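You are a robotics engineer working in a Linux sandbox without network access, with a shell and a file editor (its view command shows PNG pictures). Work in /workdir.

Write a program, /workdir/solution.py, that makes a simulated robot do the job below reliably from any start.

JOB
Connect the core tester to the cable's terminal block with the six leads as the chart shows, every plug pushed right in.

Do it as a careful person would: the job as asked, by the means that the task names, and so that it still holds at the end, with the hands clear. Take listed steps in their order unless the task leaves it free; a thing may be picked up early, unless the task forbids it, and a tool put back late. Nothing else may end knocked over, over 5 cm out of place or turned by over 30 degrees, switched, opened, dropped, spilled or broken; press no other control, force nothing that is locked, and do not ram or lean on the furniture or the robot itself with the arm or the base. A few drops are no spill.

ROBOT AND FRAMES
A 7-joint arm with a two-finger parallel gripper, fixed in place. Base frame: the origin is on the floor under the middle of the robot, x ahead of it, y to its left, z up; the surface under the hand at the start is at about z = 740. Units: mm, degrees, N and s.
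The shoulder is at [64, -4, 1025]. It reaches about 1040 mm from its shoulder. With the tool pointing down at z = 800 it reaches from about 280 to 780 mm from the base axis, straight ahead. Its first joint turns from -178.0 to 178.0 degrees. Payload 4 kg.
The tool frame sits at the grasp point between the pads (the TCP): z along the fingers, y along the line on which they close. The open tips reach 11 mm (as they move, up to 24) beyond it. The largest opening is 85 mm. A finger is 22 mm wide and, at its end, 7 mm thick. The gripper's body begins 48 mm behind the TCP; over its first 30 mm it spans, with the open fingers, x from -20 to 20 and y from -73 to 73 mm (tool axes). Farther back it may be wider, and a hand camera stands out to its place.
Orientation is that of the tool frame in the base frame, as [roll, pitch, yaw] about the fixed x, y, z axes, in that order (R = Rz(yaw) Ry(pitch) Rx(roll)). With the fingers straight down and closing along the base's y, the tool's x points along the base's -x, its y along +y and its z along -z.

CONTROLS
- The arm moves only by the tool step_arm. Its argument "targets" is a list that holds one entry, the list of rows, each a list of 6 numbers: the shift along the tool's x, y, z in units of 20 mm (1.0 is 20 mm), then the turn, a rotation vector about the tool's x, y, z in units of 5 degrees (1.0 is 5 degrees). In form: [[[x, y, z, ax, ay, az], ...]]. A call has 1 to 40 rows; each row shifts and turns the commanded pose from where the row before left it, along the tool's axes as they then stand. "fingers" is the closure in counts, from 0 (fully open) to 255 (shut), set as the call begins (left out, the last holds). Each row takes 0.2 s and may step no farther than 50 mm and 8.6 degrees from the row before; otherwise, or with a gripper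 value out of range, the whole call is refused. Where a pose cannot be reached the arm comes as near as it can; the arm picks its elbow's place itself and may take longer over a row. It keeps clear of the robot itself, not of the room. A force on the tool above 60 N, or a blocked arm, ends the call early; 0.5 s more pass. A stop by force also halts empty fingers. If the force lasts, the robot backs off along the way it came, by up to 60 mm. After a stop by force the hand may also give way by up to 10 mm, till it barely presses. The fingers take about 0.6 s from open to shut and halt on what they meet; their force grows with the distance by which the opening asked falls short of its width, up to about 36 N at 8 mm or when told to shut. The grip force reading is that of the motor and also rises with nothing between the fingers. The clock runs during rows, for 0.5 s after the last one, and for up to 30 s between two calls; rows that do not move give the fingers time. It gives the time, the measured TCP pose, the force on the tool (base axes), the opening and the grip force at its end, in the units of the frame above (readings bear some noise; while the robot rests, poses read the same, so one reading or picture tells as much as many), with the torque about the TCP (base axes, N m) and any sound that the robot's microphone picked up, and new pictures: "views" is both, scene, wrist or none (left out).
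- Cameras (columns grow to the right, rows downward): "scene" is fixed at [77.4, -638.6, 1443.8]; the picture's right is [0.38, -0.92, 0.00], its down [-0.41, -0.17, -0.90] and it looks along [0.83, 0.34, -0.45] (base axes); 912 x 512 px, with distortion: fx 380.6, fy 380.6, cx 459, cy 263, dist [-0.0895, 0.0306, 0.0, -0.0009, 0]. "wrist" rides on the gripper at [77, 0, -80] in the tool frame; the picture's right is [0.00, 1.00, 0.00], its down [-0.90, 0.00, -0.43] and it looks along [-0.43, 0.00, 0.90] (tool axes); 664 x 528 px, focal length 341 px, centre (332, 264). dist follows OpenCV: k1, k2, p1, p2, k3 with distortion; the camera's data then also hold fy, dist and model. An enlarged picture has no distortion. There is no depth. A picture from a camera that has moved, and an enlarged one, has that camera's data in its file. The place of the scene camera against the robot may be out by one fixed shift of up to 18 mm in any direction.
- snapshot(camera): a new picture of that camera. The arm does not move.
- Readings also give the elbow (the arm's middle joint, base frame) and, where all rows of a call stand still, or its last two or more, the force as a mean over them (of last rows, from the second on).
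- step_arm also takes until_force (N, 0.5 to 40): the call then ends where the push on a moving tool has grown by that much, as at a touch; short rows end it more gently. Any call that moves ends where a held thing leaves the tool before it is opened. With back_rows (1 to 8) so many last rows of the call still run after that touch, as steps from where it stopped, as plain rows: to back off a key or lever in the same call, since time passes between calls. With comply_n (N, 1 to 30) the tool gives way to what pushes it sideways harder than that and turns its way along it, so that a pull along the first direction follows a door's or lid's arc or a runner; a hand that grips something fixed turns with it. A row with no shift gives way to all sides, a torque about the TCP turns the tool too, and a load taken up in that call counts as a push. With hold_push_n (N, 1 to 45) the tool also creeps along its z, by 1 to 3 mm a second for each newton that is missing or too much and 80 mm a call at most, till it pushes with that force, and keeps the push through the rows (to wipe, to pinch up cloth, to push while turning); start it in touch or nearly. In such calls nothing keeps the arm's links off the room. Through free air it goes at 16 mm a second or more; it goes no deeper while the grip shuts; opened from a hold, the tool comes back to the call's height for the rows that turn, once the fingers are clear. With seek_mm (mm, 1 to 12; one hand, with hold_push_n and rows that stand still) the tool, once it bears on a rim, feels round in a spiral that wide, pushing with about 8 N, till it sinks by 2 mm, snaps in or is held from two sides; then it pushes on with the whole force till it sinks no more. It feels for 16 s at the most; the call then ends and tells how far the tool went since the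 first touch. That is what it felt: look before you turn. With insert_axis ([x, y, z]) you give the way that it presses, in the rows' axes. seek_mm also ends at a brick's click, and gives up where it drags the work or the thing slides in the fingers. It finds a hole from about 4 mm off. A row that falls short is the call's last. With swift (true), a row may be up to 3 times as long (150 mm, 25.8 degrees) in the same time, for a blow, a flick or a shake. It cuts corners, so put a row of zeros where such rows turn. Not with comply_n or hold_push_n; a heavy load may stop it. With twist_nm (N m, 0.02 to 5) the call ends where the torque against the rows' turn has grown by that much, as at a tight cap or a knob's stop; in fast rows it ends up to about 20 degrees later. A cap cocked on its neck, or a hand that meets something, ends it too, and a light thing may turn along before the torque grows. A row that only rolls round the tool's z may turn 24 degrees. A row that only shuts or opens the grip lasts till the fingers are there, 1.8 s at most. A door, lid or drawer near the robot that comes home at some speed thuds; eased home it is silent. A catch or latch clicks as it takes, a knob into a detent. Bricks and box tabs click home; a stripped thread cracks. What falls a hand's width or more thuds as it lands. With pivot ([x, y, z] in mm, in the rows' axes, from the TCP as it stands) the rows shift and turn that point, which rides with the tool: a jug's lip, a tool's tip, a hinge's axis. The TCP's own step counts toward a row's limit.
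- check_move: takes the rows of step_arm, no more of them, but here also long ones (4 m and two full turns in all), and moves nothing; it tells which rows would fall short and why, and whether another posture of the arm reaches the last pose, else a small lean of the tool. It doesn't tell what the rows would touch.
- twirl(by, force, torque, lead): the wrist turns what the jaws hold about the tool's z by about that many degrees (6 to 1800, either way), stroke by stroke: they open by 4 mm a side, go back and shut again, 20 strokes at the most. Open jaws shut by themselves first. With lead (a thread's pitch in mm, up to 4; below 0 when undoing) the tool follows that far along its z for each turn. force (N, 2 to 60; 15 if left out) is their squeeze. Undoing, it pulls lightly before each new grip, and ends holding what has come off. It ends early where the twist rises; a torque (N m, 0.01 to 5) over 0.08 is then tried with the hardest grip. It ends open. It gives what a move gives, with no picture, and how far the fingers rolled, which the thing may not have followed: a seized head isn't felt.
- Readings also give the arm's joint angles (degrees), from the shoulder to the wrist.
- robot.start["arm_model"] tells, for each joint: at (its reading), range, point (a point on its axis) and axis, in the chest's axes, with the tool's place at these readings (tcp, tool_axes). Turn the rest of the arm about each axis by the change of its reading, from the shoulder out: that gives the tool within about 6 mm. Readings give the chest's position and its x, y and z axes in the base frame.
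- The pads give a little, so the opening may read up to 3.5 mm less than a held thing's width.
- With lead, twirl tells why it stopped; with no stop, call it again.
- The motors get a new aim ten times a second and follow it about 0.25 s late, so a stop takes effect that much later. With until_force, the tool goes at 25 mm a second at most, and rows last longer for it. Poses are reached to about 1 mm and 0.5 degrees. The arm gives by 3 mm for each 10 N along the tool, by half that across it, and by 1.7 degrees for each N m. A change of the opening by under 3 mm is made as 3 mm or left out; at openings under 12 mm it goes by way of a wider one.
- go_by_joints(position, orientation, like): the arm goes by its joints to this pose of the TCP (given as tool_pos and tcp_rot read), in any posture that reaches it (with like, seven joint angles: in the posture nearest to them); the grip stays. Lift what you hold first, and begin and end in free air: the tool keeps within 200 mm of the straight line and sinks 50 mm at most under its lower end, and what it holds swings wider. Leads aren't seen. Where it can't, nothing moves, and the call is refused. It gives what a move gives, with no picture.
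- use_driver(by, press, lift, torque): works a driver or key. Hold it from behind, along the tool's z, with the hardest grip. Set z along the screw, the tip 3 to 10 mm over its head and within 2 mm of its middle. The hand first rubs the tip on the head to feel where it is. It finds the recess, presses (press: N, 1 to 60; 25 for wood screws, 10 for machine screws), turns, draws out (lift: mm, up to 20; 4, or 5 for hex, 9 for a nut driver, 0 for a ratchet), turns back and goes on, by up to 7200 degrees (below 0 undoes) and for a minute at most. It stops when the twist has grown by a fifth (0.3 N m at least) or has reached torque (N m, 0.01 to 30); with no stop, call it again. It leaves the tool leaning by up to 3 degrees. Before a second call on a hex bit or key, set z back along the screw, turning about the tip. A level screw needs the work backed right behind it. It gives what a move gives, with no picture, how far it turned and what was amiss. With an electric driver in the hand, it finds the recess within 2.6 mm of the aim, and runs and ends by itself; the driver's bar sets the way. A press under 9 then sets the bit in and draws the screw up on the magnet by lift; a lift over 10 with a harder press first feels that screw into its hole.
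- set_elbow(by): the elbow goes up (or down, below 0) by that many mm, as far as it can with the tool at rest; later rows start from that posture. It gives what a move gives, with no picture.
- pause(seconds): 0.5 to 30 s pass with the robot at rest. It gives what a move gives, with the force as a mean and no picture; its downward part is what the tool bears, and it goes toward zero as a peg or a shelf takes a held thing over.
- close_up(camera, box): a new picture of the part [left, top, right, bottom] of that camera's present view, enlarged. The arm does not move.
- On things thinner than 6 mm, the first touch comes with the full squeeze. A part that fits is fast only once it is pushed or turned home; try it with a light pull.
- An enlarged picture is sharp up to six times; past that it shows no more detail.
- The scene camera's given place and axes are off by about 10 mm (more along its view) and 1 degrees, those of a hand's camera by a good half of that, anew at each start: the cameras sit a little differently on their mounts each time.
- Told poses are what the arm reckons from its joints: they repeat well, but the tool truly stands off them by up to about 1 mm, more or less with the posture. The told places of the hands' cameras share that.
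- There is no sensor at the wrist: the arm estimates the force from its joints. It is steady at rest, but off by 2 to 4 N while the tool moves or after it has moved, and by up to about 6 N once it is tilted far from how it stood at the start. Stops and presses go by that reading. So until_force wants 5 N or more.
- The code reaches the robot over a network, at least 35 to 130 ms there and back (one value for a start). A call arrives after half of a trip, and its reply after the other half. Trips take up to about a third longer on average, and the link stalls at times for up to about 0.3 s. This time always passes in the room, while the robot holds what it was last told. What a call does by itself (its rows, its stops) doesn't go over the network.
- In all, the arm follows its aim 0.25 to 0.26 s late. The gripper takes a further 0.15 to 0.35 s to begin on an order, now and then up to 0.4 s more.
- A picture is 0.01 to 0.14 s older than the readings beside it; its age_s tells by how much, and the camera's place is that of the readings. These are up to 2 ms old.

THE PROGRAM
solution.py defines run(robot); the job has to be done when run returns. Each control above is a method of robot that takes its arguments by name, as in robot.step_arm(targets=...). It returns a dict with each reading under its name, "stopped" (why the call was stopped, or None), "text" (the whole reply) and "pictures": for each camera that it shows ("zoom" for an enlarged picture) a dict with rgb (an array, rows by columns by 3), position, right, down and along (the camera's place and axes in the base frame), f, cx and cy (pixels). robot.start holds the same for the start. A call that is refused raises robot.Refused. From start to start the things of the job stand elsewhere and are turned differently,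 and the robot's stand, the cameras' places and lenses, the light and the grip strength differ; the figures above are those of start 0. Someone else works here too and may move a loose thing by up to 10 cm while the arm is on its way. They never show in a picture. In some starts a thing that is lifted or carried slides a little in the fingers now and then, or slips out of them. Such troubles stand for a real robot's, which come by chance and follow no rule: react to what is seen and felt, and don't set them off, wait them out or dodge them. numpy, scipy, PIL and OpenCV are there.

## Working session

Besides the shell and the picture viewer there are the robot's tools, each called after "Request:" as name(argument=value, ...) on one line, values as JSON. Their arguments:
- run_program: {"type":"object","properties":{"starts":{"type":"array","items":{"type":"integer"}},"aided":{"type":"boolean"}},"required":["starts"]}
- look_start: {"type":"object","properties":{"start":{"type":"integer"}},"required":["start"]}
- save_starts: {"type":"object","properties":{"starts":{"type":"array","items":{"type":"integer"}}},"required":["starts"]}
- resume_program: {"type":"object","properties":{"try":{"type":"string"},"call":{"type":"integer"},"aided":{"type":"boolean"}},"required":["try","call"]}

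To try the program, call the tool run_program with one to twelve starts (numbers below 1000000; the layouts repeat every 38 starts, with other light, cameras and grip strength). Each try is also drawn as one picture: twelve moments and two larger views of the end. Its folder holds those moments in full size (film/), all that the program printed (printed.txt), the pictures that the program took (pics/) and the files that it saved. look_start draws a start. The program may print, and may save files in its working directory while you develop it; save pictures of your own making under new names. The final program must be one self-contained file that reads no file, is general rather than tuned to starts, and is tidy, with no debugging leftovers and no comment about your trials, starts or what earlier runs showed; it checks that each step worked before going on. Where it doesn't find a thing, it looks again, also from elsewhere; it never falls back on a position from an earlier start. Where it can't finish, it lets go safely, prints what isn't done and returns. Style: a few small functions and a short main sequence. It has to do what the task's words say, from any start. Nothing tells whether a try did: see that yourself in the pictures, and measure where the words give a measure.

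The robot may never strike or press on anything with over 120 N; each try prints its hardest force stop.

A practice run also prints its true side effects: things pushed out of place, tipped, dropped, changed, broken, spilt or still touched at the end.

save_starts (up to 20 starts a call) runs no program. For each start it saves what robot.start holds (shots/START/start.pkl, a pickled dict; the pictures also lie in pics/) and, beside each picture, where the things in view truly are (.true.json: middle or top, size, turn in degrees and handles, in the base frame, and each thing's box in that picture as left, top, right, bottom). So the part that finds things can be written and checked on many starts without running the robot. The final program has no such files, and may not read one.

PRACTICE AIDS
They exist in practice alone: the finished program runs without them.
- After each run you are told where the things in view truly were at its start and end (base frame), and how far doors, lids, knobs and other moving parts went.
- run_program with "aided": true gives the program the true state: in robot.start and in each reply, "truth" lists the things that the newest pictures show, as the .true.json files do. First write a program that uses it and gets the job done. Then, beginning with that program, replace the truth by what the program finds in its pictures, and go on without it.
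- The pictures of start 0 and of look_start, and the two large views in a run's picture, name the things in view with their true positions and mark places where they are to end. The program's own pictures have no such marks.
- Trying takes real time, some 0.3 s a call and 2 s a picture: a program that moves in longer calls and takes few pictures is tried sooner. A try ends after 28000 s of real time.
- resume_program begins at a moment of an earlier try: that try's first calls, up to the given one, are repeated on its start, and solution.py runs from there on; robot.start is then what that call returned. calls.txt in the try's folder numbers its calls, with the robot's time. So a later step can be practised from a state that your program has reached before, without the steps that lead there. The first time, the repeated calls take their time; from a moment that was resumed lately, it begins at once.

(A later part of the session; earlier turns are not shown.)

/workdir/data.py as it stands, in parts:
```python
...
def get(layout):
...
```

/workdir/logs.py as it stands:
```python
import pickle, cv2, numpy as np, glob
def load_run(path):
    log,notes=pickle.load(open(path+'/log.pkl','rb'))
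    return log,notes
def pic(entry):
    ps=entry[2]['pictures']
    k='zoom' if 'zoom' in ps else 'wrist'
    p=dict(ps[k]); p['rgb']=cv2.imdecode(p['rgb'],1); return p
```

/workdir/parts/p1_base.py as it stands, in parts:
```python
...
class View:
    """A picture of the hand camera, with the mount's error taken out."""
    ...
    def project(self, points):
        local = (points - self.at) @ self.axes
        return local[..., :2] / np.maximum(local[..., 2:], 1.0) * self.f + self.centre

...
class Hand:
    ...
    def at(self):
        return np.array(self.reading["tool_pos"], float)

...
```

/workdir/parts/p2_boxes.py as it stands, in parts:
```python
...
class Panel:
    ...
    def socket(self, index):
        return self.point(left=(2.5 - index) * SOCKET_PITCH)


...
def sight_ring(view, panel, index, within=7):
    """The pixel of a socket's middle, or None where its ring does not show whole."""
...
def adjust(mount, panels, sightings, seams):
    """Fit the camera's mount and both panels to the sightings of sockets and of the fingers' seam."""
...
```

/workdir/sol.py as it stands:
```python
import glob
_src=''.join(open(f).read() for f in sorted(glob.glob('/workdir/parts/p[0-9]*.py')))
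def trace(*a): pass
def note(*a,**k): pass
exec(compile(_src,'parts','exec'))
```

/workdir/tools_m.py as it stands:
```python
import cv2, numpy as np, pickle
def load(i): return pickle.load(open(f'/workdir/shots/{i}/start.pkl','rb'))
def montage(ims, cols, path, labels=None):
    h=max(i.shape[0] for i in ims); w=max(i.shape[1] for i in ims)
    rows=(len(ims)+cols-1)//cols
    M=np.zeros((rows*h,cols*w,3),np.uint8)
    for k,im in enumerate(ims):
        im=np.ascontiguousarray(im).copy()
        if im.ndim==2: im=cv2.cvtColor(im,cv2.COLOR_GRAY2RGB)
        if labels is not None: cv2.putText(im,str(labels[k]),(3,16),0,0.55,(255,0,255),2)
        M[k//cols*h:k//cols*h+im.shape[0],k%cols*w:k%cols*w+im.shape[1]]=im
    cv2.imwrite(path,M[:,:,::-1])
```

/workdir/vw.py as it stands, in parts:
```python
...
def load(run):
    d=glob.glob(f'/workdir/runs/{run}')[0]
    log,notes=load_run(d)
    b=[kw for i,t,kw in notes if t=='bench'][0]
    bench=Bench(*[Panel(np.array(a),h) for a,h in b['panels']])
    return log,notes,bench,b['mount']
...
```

View /workdir/tmp/m.png

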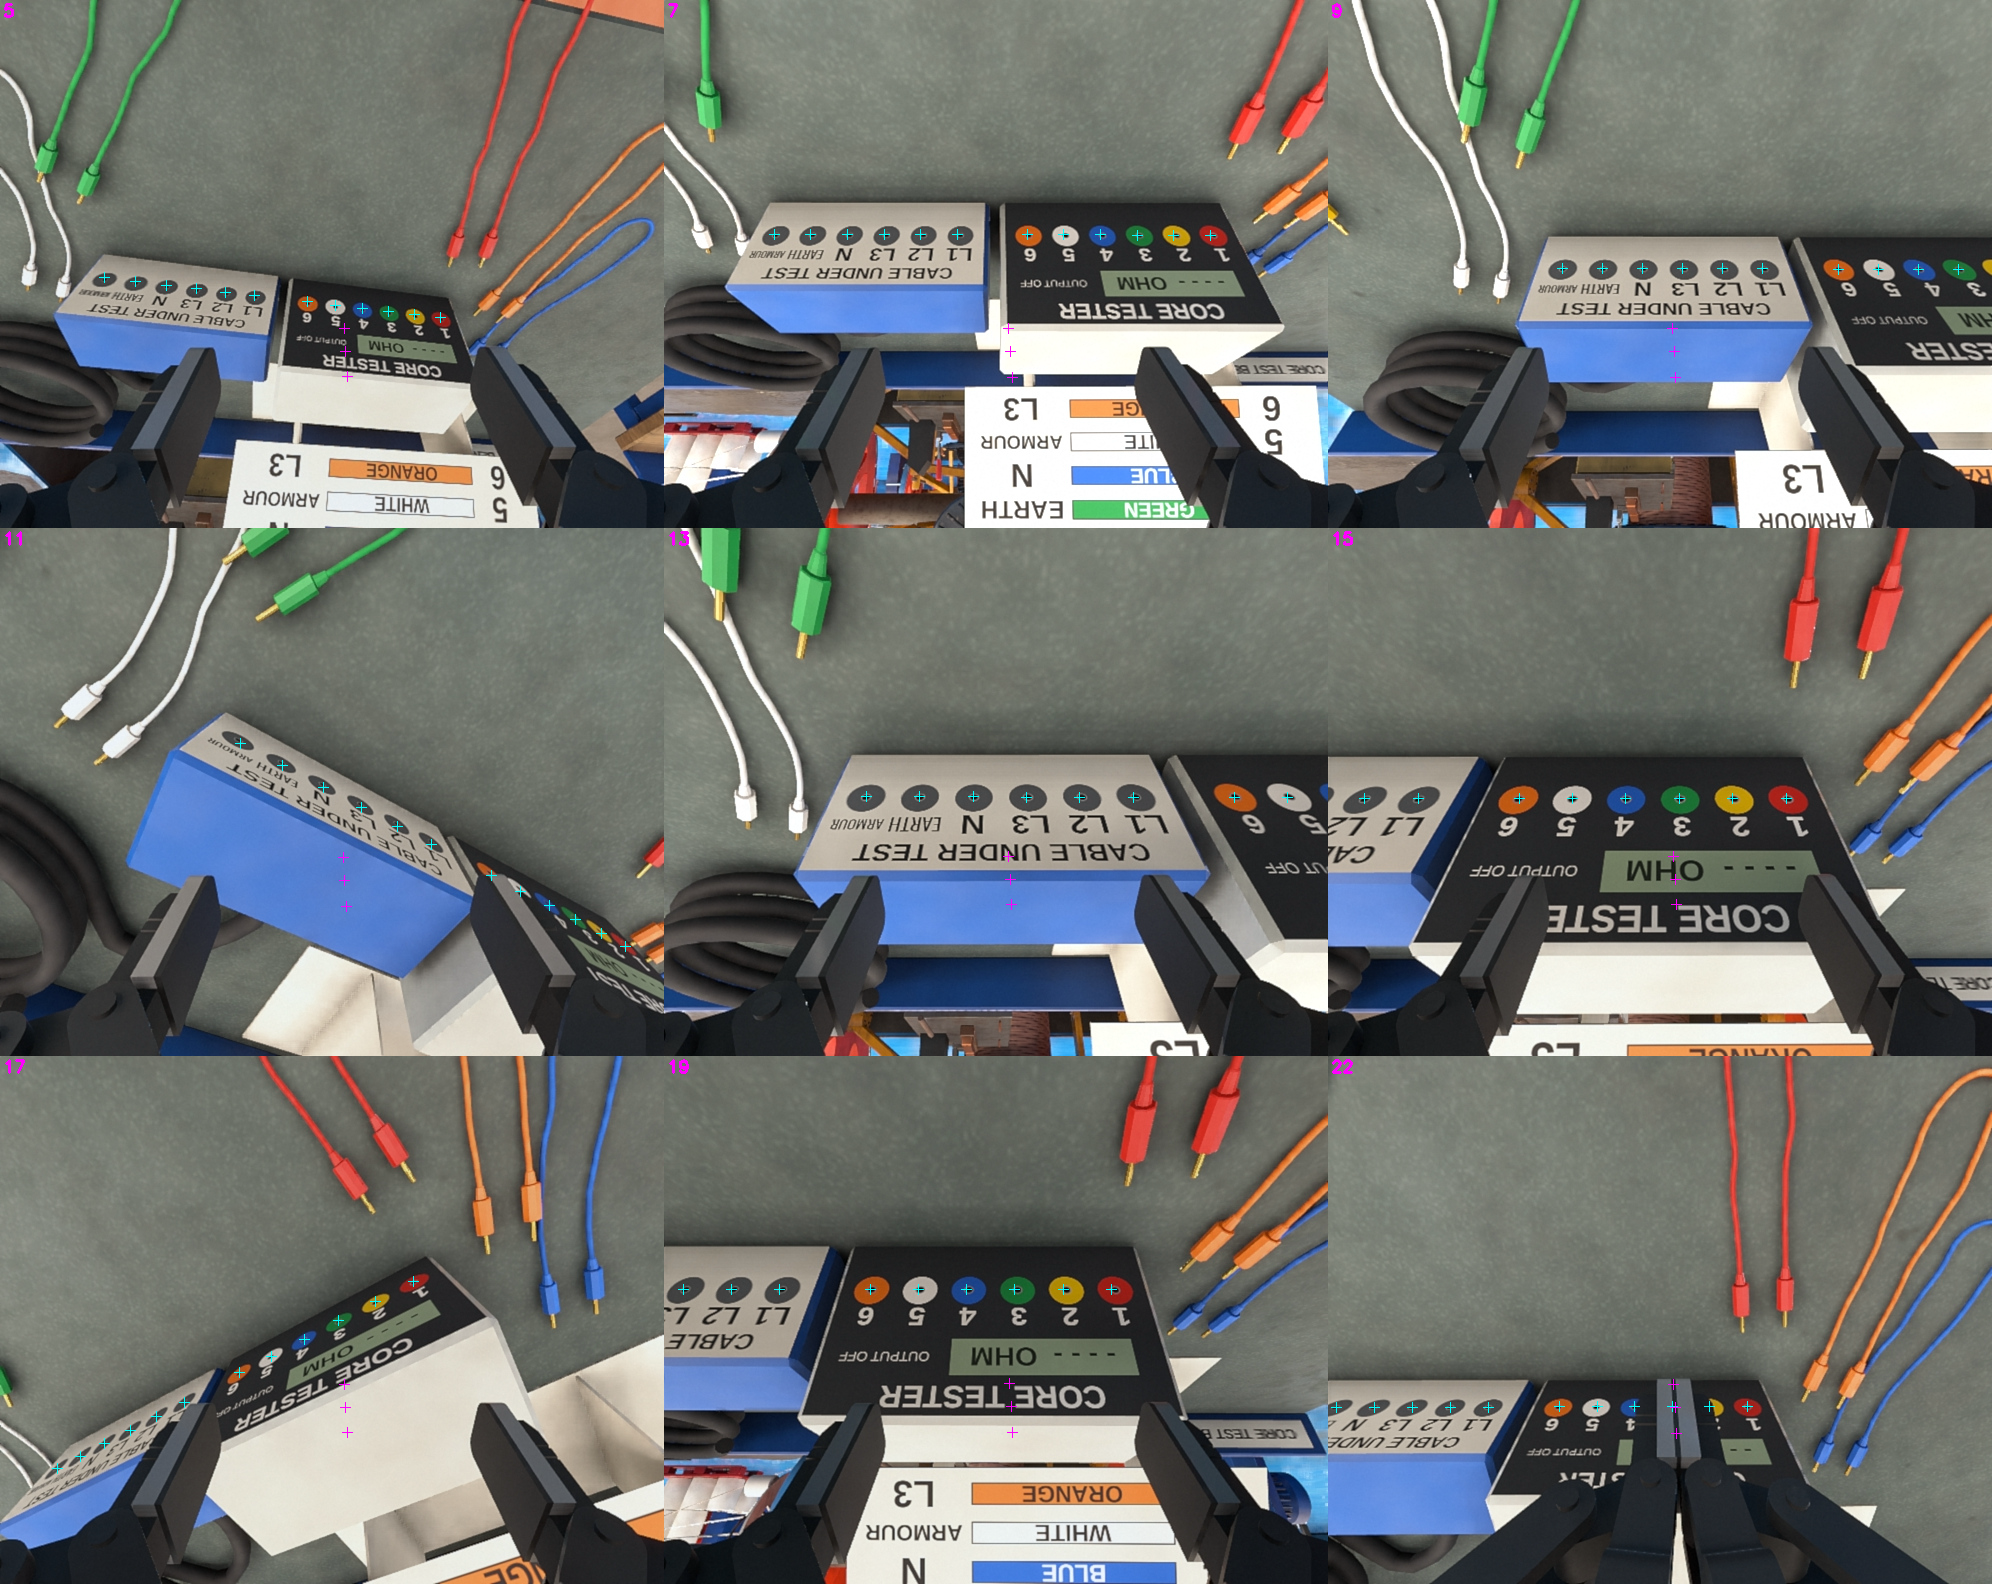

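```bash
cd /workdir && cat > t_cal5.py <<'EOF'
from vw import *
d=sys.argv[1]
log,notes,bench,mount=load(d)
snaps=[i for i,e in enumerate(log[:notes[0][0]+1]) if e[0]=='snapshot']
for i in snaps[-8:]:
    p=pic(log[i]); v=View(p,mount); r=[]
    for w in (0,1):
        for k in range(6):
            px=sight_ring(v,bench.panels[w],k,5)
            if px is not None: r.append(px-v.project(bench.panels[w].socket(k)))
    r=np.array(r); print(i,p.get('age_s'),len(r),r.mean(0).round(2),r.std(0).round(2),log[i-1][2]['tool_pos'],log[i-1][2]['tcp_rot'],log[i-1][2]['time_s'],log[i][2].get('time_s'), log[i-1][2]['joint angles'])
EOF
python3 t_cal5.py 013_start11; python3 t_cal5.py 013_start12; head -16 runs/013_start11/trace.txt | cut -c1-170;  grep -h "hole" runs/013_start11/trace.txt | tr '\n' ' '; cat data.py | head -40
```

```text
7 0.037 12 [1.77 0.48] [0.46 0.26] [335.6, 420.0, 955.3] [-179.9, 29.9, -134.9] 16.1 None [18.3, 27.6, -59.7, 113.7, -115.6, -39.5, -71.9]
9 0.041 10 [0.16 0.36] [0.52 0.29] [440.4, 356.2, 934.9] [-179.9, 20.1, -134.8] 18.1 None [1.6, 39.1, -65.4, 102.5, -125.6, -49.3, -43.4]
11 0.015 9 [-1.82 -2.91] [0.72 0.37] [508.3, 395.6, 934.9] [-179.9, 0.0, -104.8] 20.4 None [17.8, 58.4, -65.6, 59.4, -129.0, -88.0, 5.8]
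13 0.035 8 [ 0.6  -0.17] [0.89 0.35] [475.6, 392.1, 885.7] [-179.9, 20.2, -135.0] 22.4 None [9.0, 46.6, -58.0, 96.8, -119.7, -47.0, -45.4]
15 0.042 8 [0.16 0.18] [0.8  0.02] [308.4, 556.5, 885.1] [180.0, 20.1, -135.0] 24.8 None [41.5, 49.0, -52.5, 87.0, -118.1, -55.6, -67.9]
17 0.016 12 [-0.69  0.23] [0.41 0.33] [303.2, 585.6, 956.1] [179.9, -0.1, -165.1] 26.8 None [51.9, 57.3, -51.7, 44.7, -138.8, -90.9, -70.5]
19 0.037 9 [2.03 0.03] [0.73 0.13] [291.0, 538.2, 905.8] [-179.9, 31.9, -135.0] 29.0 None [44.6, 39.6, -46.8, 102.7, -103.5, -45.3, -89.4]
22 0.025 8 [-0.96  0.22] [0.49 0.16] [262.6, 510.3, 945.8] [179.9, 0.0, -134.9] 32.9 None [40.6, 50.3, -61.0, 71.4, -137.2, -81.3, -52.5]
6 0.027 12 [-0.36  0.17] [0.13 0.09] [452.9, 10.9, 955.0] [179.9, 29.7, 179.8] 17.0 None [-66.8, 15.9, -80.5, 131.1, -125.9, -25.1, -55.2]
8 0.041 10 [0.05 0.1 ] [0.11 0.07] [449.3, -63.5, 934.8] [179.5, 19.9, 179.9] 18.8 None [-72.1, 30.1, -81.0, 123.2, -129.8, -40.4, -38.4]
10 0.029 8 [ 0.03 -0.22] [0.15 0.05] [524.5, -83.1, 934.7] [179.7, 0.1, -150.0] 20.9 None [-48.8, 49.7, -74.5, 89.4, -131.8, -78.5, -0.4]
12 0.041 8 [-0.11  0.13] [0.19 0.02] [499.6, -63.2, 885.1] [-179.9, 20.0, -179.9] 23.0 None [-55.8, 36.3, -65.0, 120.0, -117.9, -36.5, -48.0]
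14 0.043 8 [-0.27  0.05] [0.22 0.09] [499.4, 173.4, 885.2] [180.0, 20.0, -179.9] 25.6 None [-11.2, 35.9, -56.3, 113.7, -115.7, -45.9, -82.8]
16 0.035 8 [ 0.07 -0.07] [0.25 0.1 ] [516.7, 197.6, 954.8] [179.8, -0.2, 150.2] 27.7 None [-8.0, 41.9, -57.4, 82.4, -144.7, -74.9, -81.6]
18 0.02 9 [ 0.29 -0.05] [0.24 0.08] [474.2, 172.6, 905.1] [-179.8, 32.0, -179.9] 30.1 None [-1.3, 24.6, -46.3, 126.9, -98.6, -37.1, -107.9]
21 0.04 7 [-0.58 -0.11] [0.21 0.05] [434.3, 172.4, 945.2] [180.0, -0.2, 180.0] 34.4 None [-18.6, 38.1, -69.9, 100.0, -142.1, -69.9, -61.5]
posture [-23.3, 27.0, -82.1, 106.2, -141.3, -60.4, -41.5] 11.5 None
      #2 t12.4 n2 [407.0, 235.0, 1009.8] [-179.9, 15.0, -150.0] F [0.3, 0.5, 0.0] w 85.2 J [-23, 27, -82, 106, -141, -60, -42]
      #4 t14.5 n7 [269.1, 385.0, 1010.4] [-179.9, 14.9, -125.2] F [-0.1, -0.4, 1.2] w 85.2 J [9, 29, -79, 103, -139, -63, -45]
      #6 t16.1 n5 [335.6, 420.0, 955.3] [-179.9, 29.9, -134.9] F [-1.2, 0.2, 1.6] w 85.2 J [18, 28, -60, 114, -116, -40, -72]
      #8 t18.1 n6 [440.4, 356.2, 934.9] [-179.9, 20.1, -134.8] F [-1.4, 0.9, 0.8] w 85.2 J [2, 39, -65, 102, -126, -49, -43]
      #10 t20.4 n7 [508.3, 395.6, 934.9] [-179.9, 0.0, -104.8] F [0.3, -0.7, 1.0] w 85.2 J [18, 58, -66, 59, -129, -88, 6]
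      #12 t22.4 n7 [475.6, 392.1, 885.7] [-179.9, 20.2, -135.0] F [0.3, -0.7, 0.4] w 85.2 J [9, 47, -58, 97, -120, -47, -45]
      #14 t24.8 n9 [308.4, 556.5, 885.1] [180.0, 20.1, -135.0] F [0.5, 0.1, 0.9] w 85.2 J [42, 49, -52, 87, -118, -56, -68]
      #16 t26.8 n7 [303.2, 585.6, 956.1] [179.9, -0.1, -165.1] F [0.0, 0.5, 0.5] w 85.2 J [52, 57, -52, 45, -139, -91, -70]
      #18 t29.0 n8 [291.0, 538.2, 905.8] [-179.9, 31.9, -135.0] F [0.5, 1.0, 0.9] w 85.2 J [45, 40, -47, 103, -104, -45, -89]
      #20 t30.8 n6 [262.9, 510.3, 945.0] [179.8, -0.1, -134.9] F [0.1, -0.9, 1.8] w 85.2 J [41, 50, -61, 71, -137, -81, -52]
      #21 t32.9 n4 [262.6, 510.3, 945.8] [179.9, 0.0, -134.9] F [-0.1, -1.1, 1.8] w 0.0 J [41, 50, -61, 71, -137, -81, -52]
      #23 t35.1 n4 [262.6, 510.3, 945.8] [179.9, 0.0, -134.9] F [0.0, -1.1, 1.8] w 84.0 J [41, 50, -61, 71, -137, -81, -52]
calibrated 53 0.35 [-4.46 -5.14  0.49  0.25  0.3  -0.24] [Panel(at=array([350.0918421 , 585.77448813, 785.        ]), heading=np.float64(45.36426225764536)), Panel(at=arr
      #24 t38.7 n8 [67.6, 607.8, 989.0] [179.9, 0.1, -134.7] F [0.5, -0.8, 0.2] w 29.6 J [71, 54, -57, 49, -138, -93, -65]
      #25 t39.6 n2 [69.5, 608.8, 988.6] [179.9, 0.1, -134.7] F [-1.0, -1.5, 0.8] w 29.6 J [71, 54, -56, 49, -138, -93, -64]
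   hole 0.95 right -1.1 down -0.1    hole 1.26 right -0.3 down -0.4    hole 0.97 right -0.2 down -0.2    hole 0.89 right -0.4 down -0.2    hole 0.91 right 0.0 down -0.2    hole 0.85 right -0.8 down -0.1    hole 0.84 right -0.9 down -0.4    hole 0.86 right -1.1 down -0.3    hole 0.95 right -1.2 down -0.4    hole 0.83 right -0.6 down -0.1    hole 1.01 right 0.2 down 0.1    hole 1.1 right 0.0 down -0.2 from logs import *
import sol, numpy as np
DIRS={}
for d in sorted(glob.glob('/workdir/runs/00[789]_start*')+glob.glob('/workdir/runs/010_start*')):
    DIRS[int(d.split('start')[1])%38]=d
def get(layout):
    log,notes=load_run(DIRS[layout])
    b=[kw for i,t,kw in notes if t=='bench'][0]
    import os
    if os.path.exists(DIRS[layout]+'/cal.pkl'): b['mount'],b['panels']=pickle.load(open(DIRS[layout]+'/cal.pkl','rb'))
    bench=sol.Bench(*[sol.Panel(np.array(a),h) for a,h in b['panels']])
    views=[(t,kw,sol.View(pic(log[i]),b['mount']),log[i-1][2]) for i,t,kw in notes if t in('survey','close')]
    T={}
    for e in log:
        for t in e[2].get('truth',[]) or []:
            if 'plug' in t['name']: T[(t['name'],tuple(np.round(t['centre'],0)))]=t
    plugs=[]
    for t in T.values():
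        if not any(p['name']==t['name'] and np.linalg.norm(np.subtract(p['centre'],t['centre']))<4 for p in plugs): plugs.append(t)
    return bench,views,plugs,b['mount'],log
```

```bash
cd /workdir && cat > t_cal6.py <<'EOF'
from vw import *
d=sys.argv[1]
log,notes,bench,mount=load(d)
snaps=[i for i,e in enumerate(log[:notes[0][0]+1]) if e[0]=='snapshot']
P=[pic(log[i]) for i in snaps[-8:]]
S=[(p,w,k,px) for p in P for w in (0,1) for k in range(6) if (px:=sight_ring(View(p,mount),bench.panels[w],k,7)) is not None]
for drop in (None,0,1,2,3,4,5,6,7):
    SS=[s for s in S if drop is None or s[0] is not P[drop]]
    m,pan,e=adjust(mount,bench.panels,SS,[])
    print(drop,m.round(2),round(e,2),[ (np.mean([s[3]-View(p,m).project(pan[s[1]].socket(s[2])) for s in S if s[0] is p],0).round(1)).tolist() for p in P], [(*p.at[:2].round(1),round(p.heading,2)) for p in pan] if drop is None else '')
print([ (t['name'],t.get('centre'),t.get('top')) for t in log[0][2]['truth'] if 'plug' not in t['name']][:8])
EOF
python3 t_cal6.py 013_start11 | sed 's/np.float64//g'
```

```text
None [-6.48 -5.42  0.49  0.24  0.52 -0.33] 0.44 [[1.8, 0.5], [0.1, 0.1], [-2.2, -2.7], [-0.0, -0.5], [-0.3, 0.4], [-0.4, -0.1], [1.8, 0.2], [-0.5, 0.3]] [((350.2), (584.8), (45.5)), ((512.4), (425.4), (45.26))]
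0 [-7.16 -6.09  0.95 -0.02  0.62 -0.27] 0.42 [[2.2, 1.0], [0.5, 0.6], [-1.7, -2.0], [0.2, -0.4], [0.1, 0.1], [-0.5, -0.1], [2.3, 0.3], [-0.1, 0.4]] 
1 [-6.91 -5.43  0.15  0.22  0.59 -0.31] 0.48 [[1.9, 0.5], [0.4, 0.2], [-2.0, -2.4], [0.2, -0.4], [-0.5, 0.3], [-0.5, -0.1], [1.7, 0.2], [-0.5, 0.3]] 
2 [-4.82 -4.8   0.58  0.46  0.41 -0.33] 0.36 [[1.3, 0.1], [-0.5, -0.1], [-2.8, -3.8], [-0.6, -0.4], [-0.3, 0.5], [-0.1, 0.2], [1.7, 0.1], [-0.8, -0.0]] 
3 [-7.25 -6.2   0.48  0.08  0.6  -0.41] 0.42 [[1.7, 0.5], [0.2, -0.2], [-2.0, -2.8], [-0.1, -1.2], [-0.5, 0.2], [-0.5, -0.0], [1.6, 0.2], [-0.4, 0.4]] 
4 [-7.06 -5.08  0.03  0.33  0.57 -0.35] 0.5 [[1.6, 0.4], [0.2, 0.1], [-2.3, -2.4], [-0.0, -0.4], [-0.7, 0.7], [-0.5, -0.1], [1.4, 0.4], [-0.6, 0.4]] 
5 [-11.27  -3.88   2.01   0.14   0.43  -0.36] 0.55 [[1.4, 0.7], [0.0, -0.1], [-1.6, -0.5], [0.1, -1.0], [-0.8, 0.2], [-3.5, -2.8], [1.1, 0.6], [-0.8, -0.4]] 
6 [-6.   -5.35  1.1   0.2   0.46 -0.32] 0.42 [[1.9, 0.6], [0.1, 0.2], [-2.0, -2.7], [0.0, -0.4], [0.4, 0.3], [-0.3, -0.1], [2.3, 0.3], [-0.2, 0.2]] 
7 [-7.4  -6.34 -0.71  0.19  0.51 -0.33] 0.45 [[1.6, 0.4], [0.1, 0.3], [-3.0, -1.8], [0.0, -0.5], [-0.8, 0.5], [-0.5, -0.0], [1.4, 0.0], [-1.1, 0.9]] 
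[('red lead', [136.0, 473.0, 743.0], None), ('yellow lead', [622.0, 67.0, 743.0], None), ('green lead', [375.0, 234.0, 743.0], None), ('blue lead', [149.0, 723.0, 743.0], None), ('white lead', [565.0, 252.0, 743.0], None), ('orange lead', [105.0, 628.0, 743.0], None)]
```

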